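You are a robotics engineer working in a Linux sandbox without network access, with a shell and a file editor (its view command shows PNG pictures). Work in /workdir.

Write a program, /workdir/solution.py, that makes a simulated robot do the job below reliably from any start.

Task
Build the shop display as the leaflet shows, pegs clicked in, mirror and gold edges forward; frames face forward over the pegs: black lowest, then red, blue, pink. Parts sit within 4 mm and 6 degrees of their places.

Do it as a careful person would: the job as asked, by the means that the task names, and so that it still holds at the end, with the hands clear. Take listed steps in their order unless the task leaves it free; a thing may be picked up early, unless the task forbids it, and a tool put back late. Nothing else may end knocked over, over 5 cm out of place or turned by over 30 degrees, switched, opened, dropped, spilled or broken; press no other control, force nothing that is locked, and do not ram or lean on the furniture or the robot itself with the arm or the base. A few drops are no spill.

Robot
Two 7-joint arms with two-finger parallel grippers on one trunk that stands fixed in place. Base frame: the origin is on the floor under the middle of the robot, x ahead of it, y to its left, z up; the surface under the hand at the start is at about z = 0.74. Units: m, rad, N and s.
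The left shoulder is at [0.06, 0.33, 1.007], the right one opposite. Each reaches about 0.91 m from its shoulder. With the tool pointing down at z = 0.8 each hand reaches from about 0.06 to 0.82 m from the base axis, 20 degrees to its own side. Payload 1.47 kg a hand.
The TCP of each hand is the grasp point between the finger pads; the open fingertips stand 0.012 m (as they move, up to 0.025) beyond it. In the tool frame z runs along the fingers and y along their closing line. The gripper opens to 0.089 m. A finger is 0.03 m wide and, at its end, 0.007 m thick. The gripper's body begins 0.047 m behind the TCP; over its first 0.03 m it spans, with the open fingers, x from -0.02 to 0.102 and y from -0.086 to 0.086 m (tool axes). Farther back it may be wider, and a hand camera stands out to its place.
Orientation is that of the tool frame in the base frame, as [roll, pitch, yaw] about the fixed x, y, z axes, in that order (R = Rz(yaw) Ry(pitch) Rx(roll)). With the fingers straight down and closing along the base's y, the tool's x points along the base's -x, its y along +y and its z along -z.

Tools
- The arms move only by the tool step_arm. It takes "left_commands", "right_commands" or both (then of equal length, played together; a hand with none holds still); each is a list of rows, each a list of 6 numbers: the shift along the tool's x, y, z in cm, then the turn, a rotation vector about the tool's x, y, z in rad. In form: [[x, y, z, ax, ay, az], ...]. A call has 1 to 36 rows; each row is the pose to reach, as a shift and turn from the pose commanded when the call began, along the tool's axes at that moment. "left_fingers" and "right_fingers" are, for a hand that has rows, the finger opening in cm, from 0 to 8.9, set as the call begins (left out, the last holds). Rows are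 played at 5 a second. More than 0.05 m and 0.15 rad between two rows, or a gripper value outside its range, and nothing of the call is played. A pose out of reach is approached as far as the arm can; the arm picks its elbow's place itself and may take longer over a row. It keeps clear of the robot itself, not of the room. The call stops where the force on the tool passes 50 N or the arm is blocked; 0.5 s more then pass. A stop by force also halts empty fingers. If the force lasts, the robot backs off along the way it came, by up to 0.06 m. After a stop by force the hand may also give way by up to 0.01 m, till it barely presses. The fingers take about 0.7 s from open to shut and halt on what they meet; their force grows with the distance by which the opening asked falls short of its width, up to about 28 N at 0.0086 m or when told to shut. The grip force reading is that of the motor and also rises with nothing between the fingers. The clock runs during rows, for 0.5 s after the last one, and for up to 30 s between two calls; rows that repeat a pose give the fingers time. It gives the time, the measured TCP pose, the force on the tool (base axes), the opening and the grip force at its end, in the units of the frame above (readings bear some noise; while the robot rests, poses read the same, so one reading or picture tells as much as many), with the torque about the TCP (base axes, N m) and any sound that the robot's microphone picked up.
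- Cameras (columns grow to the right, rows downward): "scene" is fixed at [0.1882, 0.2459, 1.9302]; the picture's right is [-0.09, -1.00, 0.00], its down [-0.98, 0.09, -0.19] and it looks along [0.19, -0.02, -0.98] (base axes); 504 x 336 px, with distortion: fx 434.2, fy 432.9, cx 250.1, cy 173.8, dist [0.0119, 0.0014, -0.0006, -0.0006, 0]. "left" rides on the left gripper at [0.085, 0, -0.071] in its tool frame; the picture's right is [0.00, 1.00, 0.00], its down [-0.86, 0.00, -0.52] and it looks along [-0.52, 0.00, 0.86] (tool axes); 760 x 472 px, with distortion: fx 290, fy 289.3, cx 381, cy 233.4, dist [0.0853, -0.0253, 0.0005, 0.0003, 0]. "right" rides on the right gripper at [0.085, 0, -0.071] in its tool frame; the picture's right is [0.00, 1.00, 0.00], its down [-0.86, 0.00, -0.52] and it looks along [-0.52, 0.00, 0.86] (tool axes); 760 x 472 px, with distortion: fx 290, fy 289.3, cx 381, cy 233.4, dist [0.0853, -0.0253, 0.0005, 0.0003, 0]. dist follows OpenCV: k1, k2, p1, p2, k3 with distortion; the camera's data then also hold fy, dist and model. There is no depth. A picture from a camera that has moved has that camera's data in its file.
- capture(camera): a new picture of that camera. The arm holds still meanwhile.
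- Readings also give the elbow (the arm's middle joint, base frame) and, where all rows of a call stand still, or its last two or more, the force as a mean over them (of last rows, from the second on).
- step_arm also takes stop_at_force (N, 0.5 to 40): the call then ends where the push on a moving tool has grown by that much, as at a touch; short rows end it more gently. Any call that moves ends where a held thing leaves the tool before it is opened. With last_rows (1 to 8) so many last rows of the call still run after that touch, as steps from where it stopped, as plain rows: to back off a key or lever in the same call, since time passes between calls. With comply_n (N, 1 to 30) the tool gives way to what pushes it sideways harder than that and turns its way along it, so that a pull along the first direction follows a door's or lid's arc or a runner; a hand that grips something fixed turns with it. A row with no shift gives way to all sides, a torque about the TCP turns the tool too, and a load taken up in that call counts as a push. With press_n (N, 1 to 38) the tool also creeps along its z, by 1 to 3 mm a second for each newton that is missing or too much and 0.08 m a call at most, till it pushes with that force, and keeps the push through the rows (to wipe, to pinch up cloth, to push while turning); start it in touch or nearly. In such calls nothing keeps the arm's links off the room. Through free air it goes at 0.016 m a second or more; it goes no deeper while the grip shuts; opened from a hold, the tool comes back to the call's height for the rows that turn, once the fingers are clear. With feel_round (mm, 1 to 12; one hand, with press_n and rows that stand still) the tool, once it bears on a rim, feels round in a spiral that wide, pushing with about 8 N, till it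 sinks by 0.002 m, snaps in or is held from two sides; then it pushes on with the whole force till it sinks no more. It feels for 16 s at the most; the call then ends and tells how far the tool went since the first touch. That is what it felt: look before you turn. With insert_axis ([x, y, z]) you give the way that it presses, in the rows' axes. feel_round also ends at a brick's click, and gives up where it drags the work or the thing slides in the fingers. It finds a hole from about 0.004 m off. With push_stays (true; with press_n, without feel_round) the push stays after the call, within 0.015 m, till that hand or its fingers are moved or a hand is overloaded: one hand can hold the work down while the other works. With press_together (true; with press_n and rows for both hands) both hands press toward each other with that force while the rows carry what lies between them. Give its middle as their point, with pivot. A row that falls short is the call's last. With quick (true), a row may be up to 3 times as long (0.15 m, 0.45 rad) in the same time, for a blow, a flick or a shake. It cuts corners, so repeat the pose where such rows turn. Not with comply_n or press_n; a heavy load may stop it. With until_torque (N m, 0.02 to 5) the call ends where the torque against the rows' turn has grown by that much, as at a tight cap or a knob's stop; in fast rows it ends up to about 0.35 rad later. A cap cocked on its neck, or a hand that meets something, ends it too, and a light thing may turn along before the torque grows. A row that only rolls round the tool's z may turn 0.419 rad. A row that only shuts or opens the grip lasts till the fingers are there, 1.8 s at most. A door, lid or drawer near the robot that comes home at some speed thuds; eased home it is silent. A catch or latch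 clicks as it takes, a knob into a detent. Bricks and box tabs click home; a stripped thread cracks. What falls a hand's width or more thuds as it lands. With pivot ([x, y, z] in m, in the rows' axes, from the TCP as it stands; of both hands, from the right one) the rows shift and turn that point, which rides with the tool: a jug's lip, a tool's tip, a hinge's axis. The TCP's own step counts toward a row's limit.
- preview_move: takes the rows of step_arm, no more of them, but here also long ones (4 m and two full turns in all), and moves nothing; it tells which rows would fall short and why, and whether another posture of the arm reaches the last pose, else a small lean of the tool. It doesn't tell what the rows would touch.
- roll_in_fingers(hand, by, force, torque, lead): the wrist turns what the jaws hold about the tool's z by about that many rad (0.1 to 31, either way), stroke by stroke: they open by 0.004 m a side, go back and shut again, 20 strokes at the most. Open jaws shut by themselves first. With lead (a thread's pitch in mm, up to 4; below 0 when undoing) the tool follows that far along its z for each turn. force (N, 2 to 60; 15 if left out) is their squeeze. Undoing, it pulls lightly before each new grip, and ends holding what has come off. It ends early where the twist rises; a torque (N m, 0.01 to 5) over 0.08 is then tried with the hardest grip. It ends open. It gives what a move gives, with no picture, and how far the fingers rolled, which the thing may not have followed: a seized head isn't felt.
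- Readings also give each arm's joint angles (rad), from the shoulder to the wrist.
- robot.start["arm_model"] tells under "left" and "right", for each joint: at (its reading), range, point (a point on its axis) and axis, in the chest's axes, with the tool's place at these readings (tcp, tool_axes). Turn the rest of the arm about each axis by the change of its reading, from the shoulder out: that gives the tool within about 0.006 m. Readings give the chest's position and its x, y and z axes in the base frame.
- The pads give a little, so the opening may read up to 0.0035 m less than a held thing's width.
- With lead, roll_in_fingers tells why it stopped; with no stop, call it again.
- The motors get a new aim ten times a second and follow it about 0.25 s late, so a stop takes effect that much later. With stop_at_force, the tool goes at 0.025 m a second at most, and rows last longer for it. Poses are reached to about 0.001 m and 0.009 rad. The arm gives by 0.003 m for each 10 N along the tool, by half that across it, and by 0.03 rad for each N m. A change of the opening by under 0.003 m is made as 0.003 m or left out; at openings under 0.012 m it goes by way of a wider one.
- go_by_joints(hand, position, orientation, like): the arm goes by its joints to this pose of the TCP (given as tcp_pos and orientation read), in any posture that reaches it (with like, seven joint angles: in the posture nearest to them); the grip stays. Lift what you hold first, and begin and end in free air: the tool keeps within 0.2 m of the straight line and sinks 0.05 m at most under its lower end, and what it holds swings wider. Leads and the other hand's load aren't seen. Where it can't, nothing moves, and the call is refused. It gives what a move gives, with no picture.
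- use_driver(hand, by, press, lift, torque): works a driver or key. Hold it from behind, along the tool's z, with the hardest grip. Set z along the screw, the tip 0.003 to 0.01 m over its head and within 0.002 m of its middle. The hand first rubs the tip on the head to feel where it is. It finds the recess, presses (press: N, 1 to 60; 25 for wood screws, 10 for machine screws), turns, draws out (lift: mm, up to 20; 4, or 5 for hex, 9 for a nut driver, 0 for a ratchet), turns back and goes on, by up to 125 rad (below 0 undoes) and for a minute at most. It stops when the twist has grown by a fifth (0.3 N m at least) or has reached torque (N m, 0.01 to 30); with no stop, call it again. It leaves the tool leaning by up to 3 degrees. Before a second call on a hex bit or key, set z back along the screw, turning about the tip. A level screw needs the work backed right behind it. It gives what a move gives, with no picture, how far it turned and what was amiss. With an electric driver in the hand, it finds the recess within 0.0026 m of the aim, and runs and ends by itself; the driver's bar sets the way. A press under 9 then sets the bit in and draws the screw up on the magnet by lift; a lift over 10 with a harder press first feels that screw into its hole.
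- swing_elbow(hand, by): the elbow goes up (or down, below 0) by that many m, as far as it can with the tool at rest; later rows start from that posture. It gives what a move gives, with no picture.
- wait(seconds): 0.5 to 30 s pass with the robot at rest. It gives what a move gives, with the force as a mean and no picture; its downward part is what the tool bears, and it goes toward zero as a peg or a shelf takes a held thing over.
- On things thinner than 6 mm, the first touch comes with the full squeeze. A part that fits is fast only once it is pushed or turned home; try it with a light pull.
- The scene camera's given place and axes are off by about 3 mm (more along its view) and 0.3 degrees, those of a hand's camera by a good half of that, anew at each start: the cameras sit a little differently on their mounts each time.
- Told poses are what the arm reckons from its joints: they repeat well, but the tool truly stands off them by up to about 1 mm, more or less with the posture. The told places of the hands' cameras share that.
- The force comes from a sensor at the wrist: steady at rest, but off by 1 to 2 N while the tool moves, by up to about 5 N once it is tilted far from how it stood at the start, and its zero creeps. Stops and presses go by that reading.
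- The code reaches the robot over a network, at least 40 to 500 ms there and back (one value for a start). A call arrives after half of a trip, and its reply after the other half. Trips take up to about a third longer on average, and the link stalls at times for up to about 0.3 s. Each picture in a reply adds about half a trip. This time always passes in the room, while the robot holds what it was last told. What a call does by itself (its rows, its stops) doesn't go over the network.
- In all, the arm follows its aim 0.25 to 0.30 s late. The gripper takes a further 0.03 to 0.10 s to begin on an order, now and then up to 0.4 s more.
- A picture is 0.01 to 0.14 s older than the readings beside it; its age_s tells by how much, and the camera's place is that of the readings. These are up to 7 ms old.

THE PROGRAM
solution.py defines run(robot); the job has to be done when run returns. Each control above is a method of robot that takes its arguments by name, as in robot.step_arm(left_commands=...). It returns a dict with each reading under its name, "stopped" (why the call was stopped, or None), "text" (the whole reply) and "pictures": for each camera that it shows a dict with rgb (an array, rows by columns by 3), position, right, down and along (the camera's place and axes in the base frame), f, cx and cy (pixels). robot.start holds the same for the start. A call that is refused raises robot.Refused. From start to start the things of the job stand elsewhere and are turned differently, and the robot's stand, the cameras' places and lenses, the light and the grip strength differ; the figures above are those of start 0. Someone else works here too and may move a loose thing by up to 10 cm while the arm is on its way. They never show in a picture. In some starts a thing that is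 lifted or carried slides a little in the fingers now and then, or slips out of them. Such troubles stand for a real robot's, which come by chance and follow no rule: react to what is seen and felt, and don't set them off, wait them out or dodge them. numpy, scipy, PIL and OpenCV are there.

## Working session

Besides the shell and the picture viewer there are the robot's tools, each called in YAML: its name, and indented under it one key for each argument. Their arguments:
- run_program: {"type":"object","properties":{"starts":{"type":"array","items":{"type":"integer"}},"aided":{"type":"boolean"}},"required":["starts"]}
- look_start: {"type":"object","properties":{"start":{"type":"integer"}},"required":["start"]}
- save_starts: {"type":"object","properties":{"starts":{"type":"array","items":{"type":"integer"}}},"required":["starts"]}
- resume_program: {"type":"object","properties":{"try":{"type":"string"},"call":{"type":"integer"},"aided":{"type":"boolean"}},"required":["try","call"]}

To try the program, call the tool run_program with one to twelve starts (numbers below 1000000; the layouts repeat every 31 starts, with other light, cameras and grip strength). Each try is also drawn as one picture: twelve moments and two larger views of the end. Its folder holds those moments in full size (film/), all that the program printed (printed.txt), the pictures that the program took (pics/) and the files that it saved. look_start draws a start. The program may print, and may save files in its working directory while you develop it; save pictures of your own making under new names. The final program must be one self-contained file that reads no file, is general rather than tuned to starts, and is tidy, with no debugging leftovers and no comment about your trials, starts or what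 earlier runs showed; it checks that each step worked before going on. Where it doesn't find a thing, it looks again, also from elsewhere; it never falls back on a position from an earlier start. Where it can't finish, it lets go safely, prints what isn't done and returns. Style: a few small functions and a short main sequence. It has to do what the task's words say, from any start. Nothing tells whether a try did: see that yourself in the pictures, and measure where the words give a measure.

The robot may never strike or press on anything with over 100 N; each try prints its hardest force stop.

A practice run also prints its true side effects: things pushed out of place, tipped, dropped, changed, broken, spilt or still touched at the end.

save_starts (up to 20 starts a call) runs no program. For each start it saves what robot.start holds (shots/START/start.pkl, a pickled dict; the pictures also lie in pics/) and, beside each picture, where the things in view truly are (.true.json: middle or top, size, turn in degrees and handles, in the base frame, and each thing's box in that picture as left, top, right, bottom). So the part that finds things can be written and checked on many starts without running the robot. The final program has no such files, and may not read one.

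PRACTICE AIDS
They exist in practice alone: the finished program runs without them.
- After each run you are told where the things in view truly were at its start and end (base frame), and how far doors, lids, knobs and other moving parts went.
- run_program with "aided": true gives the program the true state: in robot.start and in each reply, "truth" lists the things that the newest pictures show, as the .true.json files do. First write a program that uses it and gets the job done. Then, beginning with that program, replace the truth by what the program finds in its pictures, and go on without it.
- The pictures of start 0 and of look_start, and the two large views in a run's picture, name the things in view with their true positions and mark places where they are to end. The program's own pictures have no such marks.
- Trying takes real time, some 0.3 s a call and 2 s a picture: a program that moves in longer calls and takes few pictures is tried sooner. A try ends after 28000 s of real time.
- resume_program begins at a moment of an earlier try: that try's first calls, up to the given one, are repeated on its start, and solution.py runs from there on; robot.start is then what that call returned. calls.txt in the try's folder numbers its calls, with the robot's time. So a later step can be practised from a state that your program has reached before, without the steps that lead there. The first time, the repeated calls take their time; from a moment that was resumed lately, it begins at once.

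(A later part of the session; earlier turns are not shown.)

```bash
cd /workdir && cat src/g_skills.py src/h_run.py
```

```text
# ---------------------------------------------------------------- picking, handing over and seating

def close_on(arm, thing, grasp):
    """Shuts the fingers on a thing, which the pads draw to their middle."""
    arm.set_fingers(0)
    if abs(arm.width - grasp['width']) > 2.5 * MM + thing.kind.wobble * 0.08:
        raise Trouble(f'the fingers missed the {thing.kind.name}')
    meant = inverse(grasp['tool'])
    error = place(inverse(arm.pose) @ thing.pose, grasp['at']) - place(meant, grasp['at'])
    arm.held, arm.grip = thing, pose(error * (1, 0, 1)) @ meant


def let_go(arm, away=None):
    """Opens the fingers a little and draws the hand back."""
    arm.held = None
    arm.set_fingers(arm.width + RELEASE)
    arm.shift(HOVER * (way_out(arm.aim) if away is None else away), 0.012)


def take_hold(bench, thing, hold):
    """Brings the open fingers round a thing and shuts them, looking on the way whether it is still there."""
    arm, grasp = hold.arm, hold.grasp

    def goal(back=0):
        tool = thing.pose @ grasp['entry']
        return pose(back * way_out(tool)) @ tool

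    def look_again(tolerance):
        planned, view = goal(), bench.look(arm)
        track(bench, thing, [view])
        if thing.lost or np.greater(offset(goal(), planned, 0.02 * Z), (tolerance, 25 * tolerance)).any():
            raise Trouble(f'the {thing.kind.name} is not where it was')
        return view

    shun(bench, thing, hold)
    bench.travel(arm, goal(HOVER), grasp['opening'])
    view = look_again(0.014)
    for other in bench.loose():
        if other is not thing and not other.lost and clearance(moved(grasp['taking'], thing.pose)[None], other.boxes())[0] < 0.015:
            track(bench, other, [view])
    if np.isinf(hold_costs([arm], thing.pose[None], grasp[None], True, bench.boxes(thing))):
        raise Trouble(f'there is no room round the {thing.kind.name}')
    try:
        arm.creep([goal(HOVER), goal()], 0.005, 6)
        look_again(0.006)
        if offset(arm.pose, goal())[0] > 1.5 * MM:
            arm.creep([goal()], 0.003, 6)
        if offset(arm.pose, goal())[0] > 3 * MM:
            raise Trouble(f'the fingers met something at the {thing.kind.name}')
        close_on(arm, thing, grasp)
    except Trouble:
        thing.lost = True
        arm.set_fingers(grasp['opening'])
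        arm.shift(HOVER * way_out(arm.aim))
        raise


def shun(bench, owner, hold):
    """Makes a hold that is being tried at a thing or a seat, and those like it, dearer for the next time."""
    apart, angle = offset(owner.kind.grasps['entry'], hold.grasp['entry'])
    owner.shunned[bench.arms.index(hold.arm)] += 2.5 * np.exp(-apart / 0.02 - angle / 0.5)


def pick(bench, thing, hold):
    take_hold(bench, thing, hold)
    thing.fallen, thing.origin, thing.shunned = False, thing.pose, 0 * thing.shunned
    hold.arm.shift(0.04 * Z, 0.008)


def reach_in(giver, taker, grasp):
    """Moves the taker's open fingers round the held thing. Where they come near the giver's, it goes by touching them."""
    thing, goal = giver.held, giver.held.pose @ grasp['tool']
    gap = clearance(moved(fingers(grasp['opening']), goal)[None], moved(fingers(giver.width), giver.pose))[0]
    if not taker.creep([goal @ pose(-0.03 * Z), goal @ pose(-0.006 * Z)], 0.005, 5):
        if gap < 3 * MM and taker.creep([goal @ pose((gap + 0.005) * Z)], 0.0015, 3):
            thing.pose = pose(np.clip((inverse(goal) @ taker.pose)[2, 3] - gap, -5 * MM, 5 * MM) * goal[:3, 2]) @ thing.pose
        taker.creep([thing.pose @ grasp['tool']], 0.003, 8)
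    return offset(taker.pose, thing.pose @ grasp['tool'])[0] < 2.5 * MM


def take_over(bench, giver, hold):
    """Brings the other hand round the held thing, going by its own camera, and shuts it."""
    thing, taker, grasp, play = giver.held, hold.arm, hold.grasp, Play(1.5 * MM, 0.02, 1.5 * MM, 0.02)
    track_held(bench, giver, aside=False)
    bench.travel(taker, thing.pose @ grasp['tool'] @ pose(-0.035 * Z), grasp['opening'])
    giver.set_fingers(0)
    found = refit(thing.kind.shape, [bench.look(taker)], bench.boxes(thing), [thing.pose], play, replace(play, shift=4 * MM, lift=4 * MM))
    thing.pose = found.pose if found.share > SEEN else thing.pose
    if reach_in(giver, taker, grasp):
        with contextlib.suppress(Trouble):
            close_on(taker, thing, grasp)
    if not taker.held:
        taker.set_fingers(grasp['opening'])
        taker.shift(-0.04 * taker.aim[:3, 2])
        giver.set_fingers(0)


def hand_over(bench, plan):
    giver, taker = plan.first.arm, plan.second.arm
    bench.travel(giver, plan.meeting @ inverse(giver.grip))
    for _ in range(3):
        take_over(bench, giver, plan.second)
        if taker.held:
            let_go(giver, -giver.aim[:3, 2])
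            return taker.set_fingers(0)
    raise Trouble(f'the {giver.held.kind.name} could not be handed over')


def put_down(bench, arm, spot):
    thing = arm.held
    bench.travel(arm, raised(spot, 0.035) @ inverse(arm.grip))
    track_held(bench, arm)
    goal = spot @ inverse(arm.grip)
    arm.creep([raised(goal, 0.03), raised(goal, 0.008)], 0.005, 3)
    arm.creep([raised(goal, -0.5 * MM)], 0.002, 3)
    if (arm.pose - goal)[2, 3] > 0.008:
        arm.shift(0.03 * Z)
        track_held(bench, arm, True)
        raise Trouble(f'something is in the way of putting the {thing.kind.name} down')
    let_go(arm)
    thing.pose = settled(bench, thing, thing.pose)
    track(bench, thing, [bench.look(arm)])


def seat_pose(bench, seat, views):
    """Where a seat is, going by the whole display and then by the parts that bear it."""
    track(bench, bench.plinth, views, 0.004)
    if bench.plinth.lost:
        track(bench, bench.plinth, views, 0.05)
    others, play = bench.boxes(*(each.thing for each in seat.on)), Play(0.4 * MM, 0.002, 0.2 * MM, 0.0005)
    found = fit(shape_of(*seat.on), views, others, bench.plinth.pose, play, pivot=seat.at[:3, 3])
    return (found.pose if found.share > SEEN else bench.plinth.pose) @ seat.at


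def misfit(thing, where):
    """How far a thing is from a pose, as a share of what is let pass."""
    shape, poses = thing.kind.shape, where @ thing.kind.twins
    apart, angles = offset(thing.pose, poses, shape.centre)
    angles = math.acos(min(1, thing.pose[:3, 2] @ where[:3, 2])) / 3 if shape is PEG else angles
    proud = place(thing.pose - poses, shape.corners)[..., 2].max(1) * bool(thing.kind.push)
    return np.maximum(np.maximum(apart, 0.85 * proud) / (3.2 * MM), angles / 0.08).min()


def touch_down(arm, home, clear, beyond=1.5 * MM):
    """Comes down on a pose from so far above it till the load touches something, and tells how far above the pose that is."""
    over = raised(home, clear)
    arm.creep([raised(arm.pose, max(0, (over - arm.pose)[2, 3])), over, over, raised(home, -beyond)], 0.0013, 3.5)
    return (arm.pose - home)[2, 3]


def work_in(arm, kind, home, step):
    """Lowers a part to its home pose, and tells whether it gets there. From the rim it is tried to each side, and then felt in."""
    def height():
        return (arm.pose - home)[2, 3] / MM

    def sinks(aside):
        touch_down(arm, pose(aside) @ home, (min(height(), kind.depth) + 2.5) * MM)
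        if kind.push and not kind.drop and 1.2 < height() < min(kind.depth - 0.7, 6.6):
            arm.bear(0.7 * kind.push, 2)
            arm.bear(1, 1)
        return height() < min(0.55 * kind.depth, 6.6)

    if not sinks(np.zeros(3)) and kind.push:
        along = unit(np.cross(Z, arm.pose[:3, 1]))
        along *= step * math.copysign(1, np.cross((arm.load - arm.idle)[1], Z) @ along)
        if not any(sinks(side * along) for side in ((0, 1, -1) if kind.sidestep else (1, -1, 0))):
            arm.feel_round(kind.push)
    return height() < 3


def find_hole(arm, kind, home, along):
    """Touches the shelf beside the hole with the peg, and tells whether the peg then sinks below that at the hole."""
    home = raised(home, touch_down(arm, pose(0.009 * along) @ home, (arm.pose - home)[2, 3], 0.006) - kind.depth * MM)
    if touch_down(arm, home, (kind.depth + 2.5) * MM) > 2.8 * MM:
        arm.feel_round(kind.push)
    return -MM < (arm.pose - home)[2, 3] < 2.8 * MM


def insert(bench, arm, seat, twin):
    """Brings the held part into its seat, looking again at each stage, and lets go once it is seen or felt to be in."""
    thing, kind, where = arm.held, seat.kind, bench.plinth.pose @ seat.at

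    def goal(above, ahead=0):
        return where @ pose(np.array([0, -ahead, above + kind.drop]) * MM) @ twin @ inverse(arm.grip)

    def look_again(aside=None):
        nonlocal where
        where = seat_pose(bench, seat, track_held(bench, arm, aside))
        return misfit(thing, raised(where, kind.drop * MM)) < 1

    def lower(step):
        if bench.plinth.lost or offset(arm.pose, goal(kind.depth + 26, kind.sidestep))[0] > 0.014:
            return False
        near = goal(kind.depth + 5, kind.sidestep / 4)
        if arm.creep([goal(kind.depth + 20, kind.sidestep), goal(kind.depth + 8, kind.sidestep), near], 0.005, 5):
            look_again(True)
            return False
        arm.settle()
        look_again(False)
        if bench.plinth.lost or offset(arm.pose, goal(kind.depth + 5))[0] > 0.007:
            return False
        if kind.shape is PEG:
            return find_hole(arm, kind, goal(0), where[:3, 0])
        return work_in(arm, kind, goal(0), step) and look_again(False) or look_again(True)

    for tried, step in enumerate((1.8, 3, 1.3, 2.2, 3.8)[:3 if kind.shape is PEG else 5]):
        bench.travel(arm, goal(kind.depth + 26, kind.sidestep))
        start = arm.aim
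        look_again(True if tried and kind.shape is PEG else None)
        if lower(step * MM):
            let_go(arm)
            thing.pose = raised(thing.pose, -kind.drop * MM)
            return where
        arm.shift((start - arm.aim)[2, 3] * Z, 0.006)
        arm.settle()
        if bench.plinth.lost:
            bench.park(arm)
            seek(bench, bench.plinth)
            where = bench.plinth.pose @ seat.at
    raise Trouble(f'the {kind.name} does not go into its place')


def click_in(arm, top):
    """Presses on the top of a peg with the shut fingertips, harder each time, and tells whether it has clicked."""
    touch, clicks = pose(top + tip_of(0) * Z - arm.aim[:3, 3]) @ arm.aim, arm.clicks
    arm.play(arm.through([raised(touch, 0.02), raised(touch, 0.02), raised(touch, 0.01)], 0.008), 0)
    arm.settle()
    if arm.creep([raised(touch, 0.006), raised(touch, -0.004)], 0.002, 4):
        start = arm.pose
        for force in (17, 27, 36, 44):
            if arm.clicks == clicks and offset(arm.pose, start)[0] < 3.5 * MM:
                arm.bear(force, 2 if force < 25 else 3)
    arm.play(arm.through([raised(touch, 0.04)], 0.012), 0.03)
    return arm.clicks > clicks


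def sits_right(bench, seat, thing, views):
    """Measures a part against its seat."""
    where, shape, others = seat_pose(bench, seat, views), thing.kind.shape, bench.boxes(thing)
    play = Play(2.5 * MM, 5 * MM / shape.size, 2.5 * MM, 2.5 * MM / shape.size)
    found = refit(shape, views, others, [thing.pose], play, replace(play, shift=4 * MM, lift=4 * MM))
    if shape is MIRROR:
        found.pose = glass_side(found.pose, views, others)
    thing.pose, thing.lost = found.pose if found.share > SEEN else thing.pose, found.share < 1.7 * SEEN
    return not bench.plinth.lost and found.share > SEEN and misfit(thing, where) < 1


def confirm(bench, seat, thing, views):
    """Enters a part in its seat if views of its face show it there. If not, it counts as loose again."""
    seat.thing = None
    points, distance = place(bench.plinth.pose @ seat.at, thing.kind.shape.corners), 0.15 + thing.kind.shape.size / 2
    if all(abs(unit(view.camera[:3, 3] - thing.centre()) @ thing.pose[:3, :3] @ thing.kind.face) < 0.3 for view in views):
        views = [*views, look_at(bench, points, distance, views)]
    if sits_right(bench, seat, thing, views) or sits_right(bench, seat, thing, look_round(bench, points, distance)):
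        bench.enter(seat, thing)
    else:
        thing.fallen = True
        raise Trouble(f'the {thing.kind.name} does not sit right')


def draw_display(bench):
    """Takes hold of a seated side panel and draws the display to its site."""
    seats, grasps, around = bench.seats[1:3], KINDS['side panel'].grasps, bench.boxes(*(seat.thing for seat in bench.built()))
    costs = np.array([pick_costs(bench, seat.thing, bench.boxes(seat.thing)) for seat in seats])
    costs += hold_costs(bench.arms, np.array([bench.site @ seat.at for seat in seats]), grasps, False, around).swapaxes(0, 1)
    for seat, hand, grasp in cheapest(costs, 1):
        arm, motion = bench.arms[hand], bench.site @ inverse(settled(bench, bench.plinth, bench.plinth.pose))
        take_hold(bench, seats[seat].thing, Hold(arm, grasps[grasp]))
        start = arm.pose
        arm.creep([motion @ arm.aim], 0.004, 16)
        bench.note(bench.plinth, arm.pose @ inverse(start) @ bench.plinth.pose)
        let_go(arm)
        track(bench, bench.plinth, [bench.look(arm)], 0.02)


def draw_shelf(bench, thing):
    """Presses the shut fingertips on a shelf that is out of reach, and draws it to where it can be picked."""
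    presses, around, shifts = pinches((0, 5, 7), X, -Z, 0, 0, spare=0), bench.boxes(thing), np.linspace(-0.12, 0.12, 13)
    places = thing.pose @ pose(np.outer(shifts, Y))
    ways = moved(thing.kind.hull, raised(thing.pose, 2 * MM) @ pose(np.linspace(0, shifts, 5).T[..., None] * Y))[..., 0]
    picks = hold_costs(bench.arms, places, thing.kind.grasps, True, around).min((0, 2)) + 10 * np.abs(shifts)
    costs = sum(hold_costs(bench.arms, each, presses, True, around) for each in (thing.pose[None], places))
    for hand, end, press in cheapest(costs + np.where(clearance(ways, around) > MM, picks, math.inf)[:, None], 1):
        arm, tool, motion = bench.arms[hand], thing.pose @ presses[press]['tool'], places[end] @ inverse(thing.pose)
        bench.travel(arm, raised(tool, HOVER), 0)
        if not arm.creep([raised(tool, 0.006)], 0.005, 3):
            arm.creep([raised(tool, -0.005)], 0.002, 3)
            arm.bear(5, 2)
            arm.creep([motion @ arm.pose], 0.004, 10)
            thing.pose = pose((arm.pose - tool)[:3, 3] * (1, 1, 0)) @ thing.pose
        arm.play(arm.through([raised(arm.aim, HOVER)], 0.012))
        return track(bench, thing, [bench.look(arm)], 0.04)
    raise Trouble('the hands can not get at the shelf')


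# ---------------------------------------------------------------- the job

def spots_for(bench, arm):
    """Where a hand could put what it holds: back where it came from, on clear spots as it can rest, or else just as it is held."""
    thing, grasp, around = arm.held, np.zeros(1, GRASP), bench.boxes(arm.held)
    grasp['tool'], grasp['leaving'] = inverse(arm.grip), moved(swept_hand(arm.width, arm.width + RELEASE), inverse(arm.grip))
    for resting in (None, *thing.kind.resting, lowered(thing)):
        spots = thing.origin[None] if resting is None else free_spots(bench, thing, resting, around, 200)
        if len(spots):
            yield from (spots[spot] for _, spot, _ in cheapest(hold_costs([arm], spots, grasp, False, around), 3))


def empty_hands(bench):
    """Puts down whatever a hand still holds; where there is no spot for it, straight below."""
    for arm in (arm for arm in bench.arms if arm.held):
        for spot in itertools.islice(spots_for(bench, arm), 5):
            with contextlib.suppress(Trouble):
                put_down(bench, arm, spot)
            if not arm.held:
                break
        else:
            with contextlib.suppress(Trouble):
                arm.held.lost = arm.held.fallen = True
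                arm.creep([lowered(arm.held) @ inverse(arm.grip)], 0.005, 4)
                let_go(arm)


def attempt(step, bench, *arguments):
    """Runs a step. If it goes wrong, tells so and frees the hands."""
    try:
        step(bench, *arguments)
    except Trouble as trouble:
        print(trouble)
        empty_hands(bench)


def find_lost(bench, kind=None):
    """Seeks the plinth and the parts that have gone out of sight; a second time only those of the kind that is needed."""
    for thing in [bench.plinth, *bench.loose()]:
        if thing.lost and (thing is bench.plinth or not thing.missing or bench.loose(kind)[0] is thing):
            attempt(seek, bench, thing)


def outlook(bench, thing):
    """The seat that a part will go to, the site of the display by then, and what will stand round the part."""
    seat = next(seat for seat in bench.seats if seat.kind is thing.kind and not seat.thing)
    site = bench.plinth.pose if bench.site is None else bench.site
    used = {each.kind for each in bench.seats[:bench.seats.index(seat)]} - {seat.kind}
    gone = [each.thing for each in bench.built()] + [each for each in bench.loose() if each.kind in used]
    return seat, site, joined([bench.boxes(thing, *gone), display_before(bench, seat, site)])


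def set_aside(bench, thing, keep_out):
    """Moves a part to a spot from where it can go to its seat later."""
    seat, site, later = outlook(bench, thing)
    plan = plan_aside(bench, thing, pick_costs(bench, thing, bench.boxes(thing)), Seating(bench, seat, site, later), joined([later, keep_out]))
    if not plan.first:
        raise Trouble(f'there is no way to put the {thing.kind.name} aside')
    pick(bench, thing, plan.first)
    put_down(bench, plan.first.arm, plan.spot)


def unblock(bench, thing):
    """Puts aside a neighbour that keeps the hands from a part, or draws a far shelf nearer."""
    for other in sorted(bench.loose(), key=lambda other: length(other.centre() - thing.centre()))[1:5]:
        if np.isfinite(pick_costs(bench, thing, bench.boxes(thing, other))).any():
            return set_aside(bench, other, moved(box('grey', 70, 70, 70), pose(thing.centre())))
    if thing.kind.shape is not SHELF:
        raise Trouble(f'the hands can not get at the {thing.kind.name}')
    draw_shelf(bench, thing)


def make_room(bench):
    """Puts aside the parts that the display would run into on the way to its site, or would shut in as it grows."""
    way = joined([] if bench.site is None else [swept_plinth(bench, bench.site)])
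    for thing in bench.loose():
        if not thing.lost and thing.kind.shape not in (PANEL, MIRROR):
            later = pick_costs(bench, thing, outlook(bench, thing)[2]).min()
            now = pick_costs(bench, thing, bench.boxes(thing)).min() if later > 4 else later
            if math.isinf(now) and math.isinf(later):
                attempt(unblock, bench, thing)
            elif later > now + 4 or clearance(thing.boxes()[None], way)[0] < 0.012:
                attempt(set_aside, bench, thing, way)


def prepare(bench):
    """Makes room for the display and, once its side panels stand, draws it nearer if it is too far away."""
    for _ in range(5):
        find_lost(bench)
        bench.site, before = choose_site(bench), {thing: thing.pose for thing in [bench.plinth, *bench.loose()]}
        make_room(bench)
        if all(thing.pose is was and (thing.missing or not thing.lost) for thing, was in before.items()):
            if bench.site is None or not bench.seats[2].thing:
                return
            attempt(draw_display, bench)
    bench.site = None


def bring(bench, seat):
    """Takes a part to its seat, or a step nearer to it."""
    things = [thing for thing in bench.loose(seat.kind) if not thing.lost]
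    if not things:
        return
    seating = Seating(bench, seat, bench.plinth.pose, bench.boxes(*things))
    plans = ((thing, best_plan(bench, thing, seating)) for thing in sorted(things, key=lambda thing: not thing.fallen))
    thing, plan = next(((thing, plan) for thing, plan in plans if plan.first), (things[0], None))
    if plan is None:
        return unblock(bench, thing)
    pick(bench, thing, plan.first)
    if plan.spot is not None:
        return put_down(bench, plan.first.arm, plan.spot)
    if plan.second:
        hand_over(bench, plan)
    hold = plan.second or plan.first
    clicks = hold.arm.clicks
    shun(bench, seat, hold)
    where = insert(bench, hold.arm, seat, plan.twin)
    if thing.kind.shape is PEG and (hold.arm.clicks > clicks or click_in(hold.arm, place(where, 21 * MM * Z))):
        return bench.enter(seat, thing)
    confirm(bench, seat, thing, [bench.look(hold.arm)])
    seat.clicked = thing.kind.shape is not PEG


def fill(bench, seat):
    """Gets a part of the right kind into a seat, in as many goes as that takes."""
    for _ in range(12):
        if not seat.thing and not any(arm.held for arm in bench.arms):
            find_lost(bench, seat.kind)
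            attempt(bring, bench, seat)
    if not seat.thing:
        raise Trouble(f'no {seat.kind.name} could be put in its place')


def inspect(bench):
    """Looks the display over, and puts right those of its free parts that have been upset."""
    free = [seat for seat in bench.seats if not any(seat in other.on for other in bench.seats)]
    views = look_round(bench, place(bench.plinth.pose, np.array([seat.at[:3, 3] for seat in free])), 0.3, 3)
    for seat in free:
        attempt(confirm, bench, seat, seat.thing, views)
    for seat in free:
        fill(bench, seat)


def build(bench):
    survey(bench, overview(bench))
    for seat in bench.seats[1:]:
        if seat in bench.seats[1:4:2]:
            prepare(bench)
        fill(bench, seat)
    inspect(bench)


def run(robot):
    cv2.setNumThreads(1)
    bench = Bench(robot)
    attempt(build, bench)
    for arm in bench.arms:
        attempt(Bench.park, bench, arm)
    missing = [seat.kind.name for seat in bench.seats if not (seat.thing and seat.clicked)]
    print('not done: ' + ', '.join(missing) if missing else 'the display is built')
```

```bash
cd /workdir && cat src/a_geometry.py src/c_arms.py
```

```text
"""Builds the shop display of the leaflet from the parts on the bench.

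Every part, rack and gripper is a set of painted boxes. The same boxes serve to find a part in the
pictures, to measure its pose, and to keep the arms clear. Poses are 4 x 4 matrices; shapes are in mm.
"""
import contextlib
import functools
import itertools
import math
from dataclasses import dataclass, field, replace

import cv2
import numpy as np
from scipy.linalg import block_diag
from scipy.spatial.transform import Rotation

MM = 0.001
TABLE = 0.74
X, Y, Z = np.eye(3)
RANDOM = np.random.default_rng(0)


# ---------------------------------------------------------------- poses and boxes

def pose(at=(0, 0, 0), turn=(0, 0, 0)):
    at, turn = np.broadcast_arrays(np.array(at, float), np.array(turn, float))
    result = np.zeros(at.shape[:-1] + (4, 4))
    result[..., :3, :3] = Rotation.from_rotvec(turn.reshape(-1, 3).copy()).as_matrix().reshape(at.shape + (3,))
    result[..., :3, 3], result[..., 3, 3] = at, 1
    return result


def pose_of(x, y, z, at):
    result = np.eye(4)
    result[:3] = np.transpose([x, y, z, at])
    return result


def turn_about(point, turn):
    return pose(point) @ pose(turn=turn) @ pose(-np.asarray(point))


def turn_of(poses):
    return Rotation.from_matrix(poses[..., :3, :3]).as_rotvec()


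def place(poses, points):
    """Points of a body in the outer frame, for one pose or many."""
    if np.ndim(points) == 1:
        return poses[..., :3, :3] @ points + poses[..., :3, 3]
    return points @ poses[..., :3, :3].swapaxes(-1, -2) + poses[..., None, :3, 3]


def length(vectors):
    return np.linalg.norm(vectors, axis=-1)


def unit(vectors):
    return vectors / (length(vectors)[..., None] + 1e-12)


inverse = np.linalg.inv
BOX = np.dtype([('pose', float, (4, 4)), ('half', float, 3), ('paint', 'U8')])
SIGNS = np.array(list(itertools.product((-1, 1), repeat=3)))


def box(paint, *spans):
    """A box from its spans along x, y and z; a single number stands for a span about zero."""
    ends = np.array([span if np.ndim(span) else (-span, span) for span in spans]) * MM
    return np.array([(pose(ends.mean(1)), np.ptp(ends, axis=1) / 2, paint)], BOX)


def wire(paint, points, deep, wide):
    """Bars from point to point, so deep along y and so wide across."""
    bars = []
    for a, b in zip(np.array(points[:-1]), np.array(points[1:])):
        along = unit(b - a)
        across = unit(np.cross(along, Y))
        bars.append((pose_of(along, np.cross(across, along), across, (a + b) / 2 * MM),
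                     np.array([length(b - a), deep, wide]) / 2 * MM, paint))
    return np.array(bars, BOX)


def cylinder(paint, radius, span, sides=8):
    half = math.pi / sides
    slab = box(paint, radius * math.cos(half), radius * math.sin(half), span)
    return moved(slab, pose(turn=np.outer(np.arange(sides // 2) * 2 * half, Z))).ravel()


def moved(boxes, poses):
    placed = poses[..., None, :, :] @ boxes['pose']
    result = np.broadcast_to(boxes, placed.shape[:-2]).copy()
    result['pose'] = placed
    return result


def joined(groups):
    return np.concatenate([np.zeros(0, BOX), *groups])


def corners(boxes):
    return place(boxes['pose'], SIGNS * boxes['half'][..., None, :])


def cast(origin, rays, boxes):
    """For each ray: how far along it the first box is met, which box that is, and its normal there."""
    axes, half = boxes['pose'][:, :3, :3], boxes['half'].T[..., None].astype('f4')
    start = np.einsum('mi,mij->jm', origin - boxes['pose'][:, :3, 3], axes)[..., None].astype('f4')
    ways = (axes.transpose(2, 0, 1) @ rays.T + 1e-9).astype('f4')
    middle, spread = -start / ways, half / np.abs(ways)
    enters, leaves = middle - spread, (middle + spread).min(0)
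    enter = enters.max(0)
    enter[(enter > leaves) | (enter < 0)] = np.inf
    first, each = enter.argmin(0), np.arange(len(rays))
    normals = axes[first, :, enters[:, first, each].argmax(0)]
    return enter[first, each], first, -normals * np.sign((normals * rays).sum(1))[:, None]


def separation(a, b):
    """For pairs of boxes: the widest gap between them along any of their axes, or across two of them."""
    u, v = (np.ascontiguousarray(boxes['pose'][:, :3].transpose(2, 1, 0), 'f4') for boxes in (a, b))
    crossed = np.cross(u[:3, None], v[None, :3], axis=2).reshape(9, 3, -1)
    lines = np.concatenate([u[:3], v[:3], crossed])
    spans = np.concatenate([u[:3] * a['half'].T[:, None], v[:3] * b['half'].T[:, None], u[3:] - v[3:]], dtype='f4')
    along, sizes = np.abs(np.einsum('lin,sin->sln', lines, spans)), np.linalg.norm(lines, axis=1)
    return ((along[6] - along[:6].sum(0) - 1e-7) / (sizes + 1e-6)).max(0)


def clearance(bodies, obstacles, enough=0.03):
    """For each row of boxes, its gap to the obstacles (below zero where they overlap)."""
    flat, gaps = bodies.ravel(), np.full(bodies.size, enough)
    points, radii = flat['pose'][:, :, 3].T.astype('f4', order='C'), length(flat['half']).astype('f4')
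    near = [np.flatnonzero((np.abs(to_local @ points) - half).max(0) < radii + enough) for to_local, half in
            zip(inverse(obstacles['pose'])[:, :3].astype('f4'), obstacles['half'][..., None].astype('f4'))]
    own, other = np.concatenate([np.zeros(0, int), *near]), np.repeat(np.arange(len(near)), [len(each) for each in near])
    for first in range(0, len(own), 2000):
        pairs = slice(first, first + 2000)
        np.minimum.at(gaps, own[pairs], separation(flat[own[pairs]], obstacles[other[pairs]]))
    return gaps.reshape(bodies.shape).min(-1)


class Shape:
    """Boxes, with points along their edges that the pictures are compared with."""

    def __init__(self, *groups):
        self.boxes = joined(groups)
        self.corners = corners(self.boxes).reshape(-1, 3)
        self.centre = (self.corners.min(0) + self.corners.max(0)) / 2
        self.size = length(np.ptp(self.corners, axis=0))
        edges = []
        for frame, half, paint in self.boxes:
            for axis in np.flatnonzero(half > 1.9 * MM):
                count = math.ceil(math.sqrt(half[axis] / self.size * 250))
                along = np.outer((np.arange(count) + 0.5) / count * 2 - 1, frame[:3, axis] * half[axis])
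                for signs in SIGNS[SIGNS[:, axis] > 0] * (np.arange(3) != axis):
                    inward = -frame[:3, :3] @ (signs * np.minimum(half, self.size / 30))
                    edges += [(point, frame[:3, axis], frame[:3, :3] @ signs, inward, paint)
                              for point in place(frame, signs * half) + along]
        edges = np.array(edges, [(name, float, 3) for name in ('at', 'along', 'out', 'in')] + [('paint', 'U8')])
        local = place(inverse(self.boxes['pose']), edges['at'] + 0.2 * MM * edges['out'])
        self.edges = RANDOM.permutation(edges[~(np.abs(local) < self.boxes['half'][:, None]).all(2).any(0)])


# ---------------------------------------------------------------- the parts
# Axes as in the finished display: x to the viewer's right, y to the back, z up, from the middle of the foot.

def side_panel():
    treads = [box('navy', 2.5, (50 * k - 111, 50 * k - 61), (0, 34 + 28 * k)) for k in range(4)]
    tabs = [box('navy', 2.5, (50 * k - 96, 50 * k - 76), (34 + 28 * k, 39 + 28 * k)) for k in range(4)]
    prongs = [box('navy', 2.5, span, (116, 150)) for span in ((89, 97.5), (102.5, 111))]
    return Shape(*treads, *tabs, box('navy', 2.5, (89, 111), (0, 116)), *prongs)


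def spectacles(paint):
    angles = np.linspace(0, 2 * math.pi, 13)
    rim = np.c_[34.4 + 25.1 * np.cos(angles), -1.4 + 1.9 * np.cos(angles), 23.3 + 21.6 * np.sin(angles)]
    front = ((rim, 2.5), ([(0, -4.2, 34.8), (10, -3.1, 32.1)], 2.9), ([(57, 0.4, 31.4), (68, 3.6, 31.4)], 4.3))
    inner = [(-66, 6.2, 32.4), (15.9, 6.4, 32.3), (32, 6.6, 25.3), (55.7, 6.4, 2)]
    outer = [(66, 6.2, 32.4), (-15.7, 17.8, 32.3), (-31, 20.1, 25.3), (-54.6, 23.3, 2)]
    return Shape(*(wire(paint, np.multiply(points, (side, 1, 1)), 3.6, wide) for side in (-1, 1) for points, wide in front),
                 wire(paint, inner, 2, 3.8), wire(paint, outer, 2, 3.8))


PLINTH = Shape(box('wood', 98, 128, (0, 17.5)), box('shade', 50.3, (-118.3, -113.7), (17.5, 17.6)),
               *(box('shade', (x - 2.8, x + 2.8), (-102.3, 120.3), (17.5, 17.6)) for x in (-78, 78)),
               *(box('wood', span, 128, (17.5, 20)) for span in ((-98, -90), (90, 98))),
               *(box('wood', 98, span, (17.5, 20)) for span in ((-128, -124), (124, 128))))
PANEL = side_panel()
SHELF = Shape(box('white', 90, (-20, 24), (0, 5)), box('gold', 90, (-24, -20), (0, 5)),
              box('shade', 2.7, (-13.7, -8.3), (-0.1, 5.1)),
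              *(box('shade', (x - 2.9, x + 2.9), 10.4, (-0.1, 5.1)) for x in (-78, 78)))
PEG = Shape(cylinder('gold', 3, (0, 5)), cylinder('gold', 6.5, (5, 17), 12), cylinder('gold', 5, (16.8, 20.8)))
MIRROR = Shape(box('white', 90, 2, (0, 100)), box('white', 30, 2, (100, 112)), box('glass', 71, (-2.1, -2), (16, 94)))
HEADER = Shape(box('teal', 75, 6, (0, 40)))
PLATE = Shape(box('red', 50, 2, (0, 34)))
FRAMES = {paint: spectacles(paint) for paint in ('black', 'red', 'blue', 'pink')}

TOP = box('table', (-300, 1500), 1500, (0, TABLE / MM))
RAILS = Shape(*(box('grey', (x - 6, x + 6), 150, (0, 12)) for x in (-50, 50)))
PANEL_RACK = Shape(box('grey', 37, 120, (0, 17)))
MIRROR_RACK = Shape(box('grey', (-200, 100), (-87, 13), (0, 17)))
DISH = Shape(box('purple', 25, 25, (0, 15)))
CARTON = Shape(box('card', 80, 55, (0, 90)))
LEAFLET = Shape(moved(box('white', 212, (0, 4), (0, 300)), pose(turn=-0.496 * X)))


def tip_of(opening):
    """How far the fingertips stand beyond the TCP."""
    return -0.0305 + math.sqrt(0.055 ** 2 - (opening / 2 - 0.009) ** 2)


def fingers(opening, pieces=((14.8, 7.5, 17.5, 0), (14.8, 8.5, 38, 17.5))):
    """Pairs of boxes, each so wide, so thick from the pad outward, and from so far to so far behind the tip."""
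    tip, pad = tip_of(opening) / MM, opening / 2 / MM
    return joined(box('black', wide, sorted((side * pad, side * (pad + thick))), (tip - far, tip - near))
                  for wide, thick, far, near in pieces for side in (-1, 1))


def gripper(opening):
    """Fingers, knuckles, body and camera in the tool frame."""
    knuckles = (7.5, 55 - 0.11 * opening / MM, 107, 62)
    return joined([fingers(opening, ((14.8, 7.5, 38, 0), (10, 15, 38, 12), (15, 23, 54, 38), (15, 33, 72, 54), knuckles)),
                   box('white', (-22, 28), 52, (-85, -47)), box('white', (-55, 38), 50, (-160, -85)),
                   box('black', (28, 105), 17, (-110, -58))])


# ---------------------------------------------------------------- the arms

CURVE = np.array([[math.comb(5, k) * t ** k * (1 - t) ** (5 - k) for k in range(6)] for t in np.linspace(0, 1, 49)])


class Trouble(Exception):
    """A step has not worked."""


class NoWay(Trouble):
    """A hand can't get to a pose."""


class Chain:
    """The joints of one arm: where they put the tool, and which angles reach a pose."""
    EASY = np.array([1.1, -0.3, -0.7, 2.0, 0, 1.3, 0])
    PULL = np.array([0, 0.15, 0.08, 0, 0.05, 0, 0])

    def __init__(self, model, chest):
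        self.zero = np.array(model['at'])
        self.points, self.axes = place(chest, np.array(model['point'])), unit(model['axis'] @ chest[:3, :3].T)
        self.tool = chest @ pose(model['tcp'], turn_of(np.transpose(model['tool_axes'])))
        self.low, self.high = np.transpose(model['range']) + [[0.15], [-0.15]]
        self.low[3], self.low[6], self.high[6] = 0.5, self.low[6] + 0.07, self.high[6] - 0.07
        self.twists = np.zeros((7, 1, 4, 4))
        self.twists[:, 0, :3] = np.dstack([np.cross(np.eye(3), self.axes[:, None]), np.cross(self.points, self.axes)])

    def forward(self, joints):
        """The tool's pose, and a point and the axis of each joint."""
        angles = (joints - self.zero).T[..., None, None]
        turns = np.eye(4) + np.sin(angles) * self.twists + (1 - np.cos(angles)) * (self.twists @ self.twists)
        frames = np.stack(list(itertools.accumulate(turns, np.matmul)), 1)
        points, axes = (np.einsum('njab,jb->nja', frames[..., :3, :3], v) for v in (self.points, self.axes))
        return frames[:, -1] @ self.tool, points + frames[..., :3, 3], axes

    def solve(self, tools, near=None):
        """Angles with the elbow up, and whether they reach each pose with room left in all joints."""
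        joints = np.broadcast_to(self.EASY if near is None else near, (len(tools), 7)).copy()
        for stage in range(24):
            now, points, axes = self.forward(joints)
            errors = np.c_[(tools - now)[:, :3, 3], 0.3 * (tools - now)[:, :3, 2]]
            slopes = np.dstack([np.cross(axes, now[:, None, :3, 3] - points), 0.3 * np.cross(axes, now[:, None, :3, 2])])
            drift = self.PULL * (self.EASY - joints) * (near is None and stage < 16)
            left = errors[..., None] - slopes.swapaxes(1, 2) @ drift[..., None]
            steps = (slopes @ np.linalg.solve(slopes.swapaxes(1, 2) @ slopes + 4e-4 * np.eye(6), left))[..., 0] + drift
            steps /= np.maximum(1, np.abs(steps).max(1, keepdims=True) / 0.5)
            joints = np.clip(joints + steps, self.low, self.high)
        roll = np.arctan2((np.cross(now[:, :3, 0], tools[:, :3, 0]) * axes[:, 6]).sum(1), (now * tools)[:, :3, 0].sum(1))
        joints[:, 6] = (joints[:, 6] + roll + math.pi) % (2 * math.pi) - math.pi
        return joints, (length(errors) < 1.5 * MM) & (np.abs(joints[:, 6]) < self.high[6])

    def track(self, joints, tools):
        """The angles that the robot gets to along a path, as it turns its joints by the least amounts."""
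        trail = []
        for tool in tools:
            for _ in range(3):
                (now,), (points,), (axes,) = self.forward(joints[None])
                slopes = np.c_[np.cross(axes, now[:3, 3] - points), axes]
                error = np.r_[(tool - now)[:3, 3], turn_of(tool @ inverse(now))]
                joints = joints + slopes @ np.linalg.solve(slopes.T @ slopes + 1e-5 * np.eye(6), error)
            trail.append(joints)
        return np.array(trail)

    def overrun(self, trail, tools):
        """How much the joints fail these poses, and come nearer to the ends of their ranges than is safe or than at first."""
        beyond, missed = np.maximum(self.low - trail, trail - self.high) - 0.05, offset(self.forward(trail)[0], tools)[0] - MM
        return np.maximum(0, beyond - np.maximum(0, beyond[0] + 0.02)).max() + np.maximum(0, missed).sum()

    def links(self, joints, first=1):
        """Cubes along the arm from the elbow to the gripper, or from the upper arm on."""
        tools, points, _ = self.forward(joints)
        forearm = np.linspace(points[:, 3], points[:, 4], 5)
        centres = np.stack([points[:, [1, 3]].mean(1), *forearm, place(tools, -0.25 * Z), place(tools, -0.19 * Z)], 1)
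        cubes = np.tile(joined(box('white', half, half, half) for half in (60, 65, 60, 55, 50, 52, 45, 40)), (len(joints), 1))
        cubes['pose'][..., :3, 3] = centres
        return cubes[:, first:]


def strain(joints, bend=0.5):
    """A cost for a nearly stretched arm, and for a wrist that is less bent than this or near the end of its turn."""
    return np.maximum(0, np.c_[1 - joints[:, 3], bend - joints[:, 5], np.abs(joints[:, 6]) - 2.5]) @ (4, 3 * bend, 3)


def straight(start, end, step):
    turn = turn_of(inverse(start) @ end)
    count = math.ceil(max(length((end - start)[:3, 3]) / step, length(turn) / min(0.12, 4 * step), 1))
    shares = np.linspace(0, 1, count + 1)[1:, None]
    return pose(shares * (end - start)[:3, 3]) @ start @ pose(turn=shares * turn)


def offset(a, b, point=np.zeros(3)):
    """How far a point of a body lies apart in two poses, and the angle between them."""
    return length(place(a, point) - place(b, point)), length(turn_of(inverse(a) @ b))


class Arm:
    """One arm with its gripper and camera. Rows count from the commanded pose, which is kept as its aim."""
    GIVE = np.array([0.2, 0.2, 0.45]) * MM  # For each newton along the tool's axes.

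    def __init__(self, robot, side):
        self.robot, self.side, self.sign = robot, side, 1 if side == 'left' else -1
        start, picture = robot.start, robot.start['pictures'][side]
        self.chain = Chain(start['arm_model'][side], pose_of(*start['chest axes'], start['chest position']))
        self.read(start)
        self.aim, self.idle, self.gain, self.held, self.grip, self.clicks = self.pose, self.load, 1, None, None, 0
        self.mount = inverse(self.pose) @ pose_of(*(picture[key] for key in ('right', 'down', 'along', 'position')))

    def read(self, reply):
        at, angles, joints, self.width, force, moment = (reply[f'{self.side}_{name}'] for name in (
            'tcp_pos', 'orientation', 'joint angles', 'gripper_width', 'force', 'moment'))
        self.pose = pose(at, Rotation.from_euler('xyz', angles).as_rotvec())
        self.joints, self.load = np.array(joints), np.array([force, moment])

    def rest(self):
        """Where the hand waits: out of the way or, with a load, high over the bench. Its wrist turns no more than need be."""
        tool = pointing_down(0.45, 0.36 * self.sign, 1.2) if self.held else pointing_down(0.3, 0.62 * self.sign, 1.12)
        return self.chain.forward(np.c_[self.chain.solve(tool[None])[0][:, :6], np.clip(self.joints[6], -2.4, 2.4)])[0][0]

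    def parked(self):
        return offset(self.aim, self.rest())[0] < 0.02

    def hand(self):
        """The gripper and what it holds, in the tool frame."""
        load = [moved(self.held.kind.shape.boxes, self.grip)] if self.held else []
        return joined([gripper(self.width), *load])

    def bodies(self, joints):
        return np.hstack([moved(self.hand(), self.chain.forward(joints)[0]), self.chain.links(joints)])

    def boxes(self):
        return joined([moved(self.hand(), self.pose), self.chain.links(self.joints[None], 0)[0]])

    def astray(self):
        """How far the arm has worked itself from the posture that its moves are planned with; too far from 1 on."""
        elbows = self.chain.forward(np.r_[self.chain.solve(self.aim[None])[0], [self.joints]])[1][:, 3]
        return max(length(elbows[0] - elbows[1]) / 0.13, np.abs(self.joints[[0, 2]]).max() - 1.2)

    def straighten(self, obstacles):
        """Goes back to the planned posture with the hand where it is, if there is room for that."""
        (joints,), (reached,) = self.chain.solve(self.aim[None])
        if reached and clearance(self.bodies(np.linspace(self.joints, joints, 12)), obstacles, 0.07).min() > 0.06:
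            angles = Rotation.from_matrix(self.aim[:3, :3]).as_euler('xyz').tolist()
            with contextlib.suppress(self.robot.Refused):
                self.heed(self.robot.go_by_joints(hand=self.side, position=self.aim[:3, 3].tolist(), orientation=angles, like=joints.tolist()))
                self.settle()

    def play(self, poses, opening=None, **options):
        """Goes through the poses, and tells whether it was stopped short."""
        if opening is not None:
            options[f'{self.side}_fingers'] = 100 * np.clip(opening, 0, 0.089)
        for rows in np.array_split(poses, math.ceil(len(poses) / 36)):
            steps = inverse(self.aim) @ rows
            options[f'{self.side}_commands'] = np.c_[100 * steps[:, :3, 3], turn_of(steps)].tolist()
            try:
                reply = self.robot.step_arm(**options)
            except self.robot.Refused as refusal:
                raise NoWay(f'the {self.side} arm refused: {refusal}') from None
            self.read(reply)
            stopped, nearest = reply['stopped'] or 'out of reach' in reply['text'], rows[offset(rows, self.pose)[0].argmin()]
            on_line = pose((self.pose - nearest)[:3, 3]) @ nearest
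            self.aim = on_line if "row's line" in reply['text'] else self.pose if stopped else rows[-1]
            self.heed(reply)
            if stopped:
                return True
        return False

    def heed(self, reply):
        """Counts clicks and keeps up with the held thing. Raises Trouble if that has slipped out."""
        self.clicks += 'snap' in reply['text']
        self.read(self.robot.wait(seconds=1) if 'left the tool' in reply['text'] else reply)
        if self.held:
            thing, thing.pose = self.held, self.pose @ self.grip
            if self.width < 1.5 * MM:
                self.held, thing.fallen, thing.lost, thing.pose = None, True, True, lowered(thing)
                self.set_fingers(0.03)
                raise Trouble(f'the {thing.kind.name} slipped out of the fingers')

    def settle(self):
        """In free air: takes the load as idle, and the measured pose as the aim where the two have come apart."""
        apart, angle = offset(self.pose, self.aim)
        self.idle = self.load
        self.aim = self.pose if angle > 0.012 else pose((self.pose - self.aim)[:3, 3] * (apart > 2 * MM)) @ self.aim

    def through(self, goals, step):
        return np.concatenate([straight(a, b, step) for a, b in zip([self.aim, *goals], goals)])

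    def shift(self, by, step=0.015):
        self.play(self.through([pose(by) @ self.aim], step))

    def creep(self, goals, step, force):
        """Goes slowly from goal to goal, counting from the measured pose, and tells whether it has met that force."""
        return self.play(self.through(goals @ inverse(self.pose) @ self.aim, step), stop_at_force=force)

    def follow(self, path, opening):
        """Goes along a route and tells whether it got to the end. If it didn't, it goes back a little the way it came."""
        path = np.r_[self.through(path[:1], 0.04), path[1:]]
        trail, stopped = np.r_[[self.aim], path], self.play(path, opening)
        if stopped:
            done = sum(offset(trail, self.pose) * np.array([[1], [0.3]])).argmin()
            self.play(self.through(trail[max(done - 1, 0)::-1][:4], 0.045))
        self.settle()
        return not stopped

    def set_fingers(self, opening):
        self.play(np.array([self.aim] * 2), opening)

    def bear(self, force, rounds):
        """Presses down with a force, and with none sideways, until that is reached, something clicks or gives way."""
        clicks, axes, start = self.clicks, self.aim[:3, :3], self.pose
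        for _ in range(rounds):
            excess = (self.load - self.idle)[0] - force * Z
            if length(excess) > 1.5 + 0.1 * force and self.clicks == clicks and offset(self.pose, start)[0] < 4 * MM:
                self.shift(axes @ (self.GIVE * (excess @ axes)), 0.003)

    def feel_round(self, force):
        """Presses down and feels round for the opening."""
        if not self.play(np.array([self.aim] * 5), press_n=force, feel_round=3, insert_axis=(-self.aim[2, :3]).tolist()):
            self.bear(2, 2)
            self.aim = self.pose

    def route(self, goal, obstacles):
        """Poses along a curve to the goal that keeps clear of the obstacles and within the joints' ranges, or None.

        Ever higher arches are tried first. Then the best of them is bent at random, with less and less room demanded.
        """
        last, reached = self.chain.solve(goal[None])
        ends, ends_at = np.r_[[self.joints], last], np.array([self.aim, goal])
        guides, near, room = ends_at[[0, 0, 1, 1]], ends[[0, 0, 1, 1]], clearance(self.bodies(ends), obstacles)[:, None] - 2 * MM

        def lack(joints, ease):
            path = self.chain.forward(joints)[0]
            away = np.array([sum(offset(path, end) * np.array([[1], [0.1]])) for end in ends_at])
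            wanted = np.minimum(0.02 * ease, (room + 0.15 * ease * away).min(0))
            wayward = np.r_[min(0.2, *ends_at[:, 0, 3] - 0.02) - path[:, 0, 3], path[:, 2, 3] - max(1.33, *ends_at[:, 2, 3] + 0.02)]
            return np.maximum(0, np.r_[wanted - clearance(self.bodies(joints), obstacles), wayward]).sum(), away.min(0)

        heights = guides[:, 2, 3] - guides[:, 2, 3].min()
        arches = [np.outer(np.maximum(0, rise - heights), Z) for rise in (0, 0.03, 0.06, 0.1, 0.15, 0.2, 0.27)]
        least, best, checks = math.inf, None, 0
        for ease in np.linspace(1, 0.3, 150) if reached[0] else ():
            shifts = arches.pop(0) if arches else best + RANDOM.normal(size=(4, 3)) * 0.05 * (RANDOM.random((4, 1)) < 0.6)
            bends = np.c_[self.chain.solve(pose(np.clip(shifts, -0.2, 0.3)) @ guides, near)[0][:, :6], near[:, 6]]
            joints = CURVE @ np.r_[ends[:1], np.clip(bends, near - 1.2, near + 1.2), ends[1:]]
            short, away = lack(joints, ease)
            if not short and checks < 25:
                path, checks = np.r_[self.paced(joints, away), goal[None]], checks + 1
                real = self.chain.track(self.joints, path)
                short = lack(real, 0.6 * ease)[0] + self.chain.overrun(real, path)
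                if not short:
                    return path
            if short / ease < least:
                least, best = short / ease, shifts
        return None

    def paced(self, joints, away):
        """Poses along a path, as far apart as rows may be, but closer near its ends."""
        path = self.chain.forward(joints)[0]
        rows = (offset(path[:-1], path[1:]) / np.array([[0.044], [0.13]])).max(0)
        rows = np.r_[0, np.cumsum(rows * (1 + 1.5 * np.exp(-away[1:] / 0.03)))]
        marks = np.linspace(0, rows[-1], math.ceil(rows[-1]) + 2)[1:]
        return self.chain.forward(np.transpose([np.interp(marks, rows, angles) for angles in joints.T]))[0]

    def picture(self):
        return self.robot.capture(camera=self.side)['pictures'][self.side]

    def view(self, picture, tool, in_the_way=()):
        return View(picture, tool @ self.mount, joined([moved(gripper(self.width)[:-1], tool), *in_the_way]), self.gain)

    def calibrate(self, pictures):
        """Takes the camera's brightness from the green top and its true mount from the open fingers."""
        red, green, blue = np.concatenate([picture['rgb'][::4, ::4].reshape(-1, 3) for picture in pictures]).T.astype(float)
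        self.gain = (160 / np.percentile(green[(green > 1.35 * red) & (green > 1.05 * blue) & (green > 50)], 75)) ** 0.8
        self.mount = calibrated(self.mount, [View(picture, self.mount, joined([]), self.gain) for picture in pictures], self.width)


def raised(where, height):
    return pose(height * Z) @ where


def lowered(thing):
    """The pose of a thing if it went straight down to the bench."""
    return raised(thing.pose, TABLE - corners(thing.boxes())[..., 2].min())


def pointing_down(x, y, z, outward=0):
    return pose((x, y, z), -outward * Y) @ pose(turn=math.pi * X)
```

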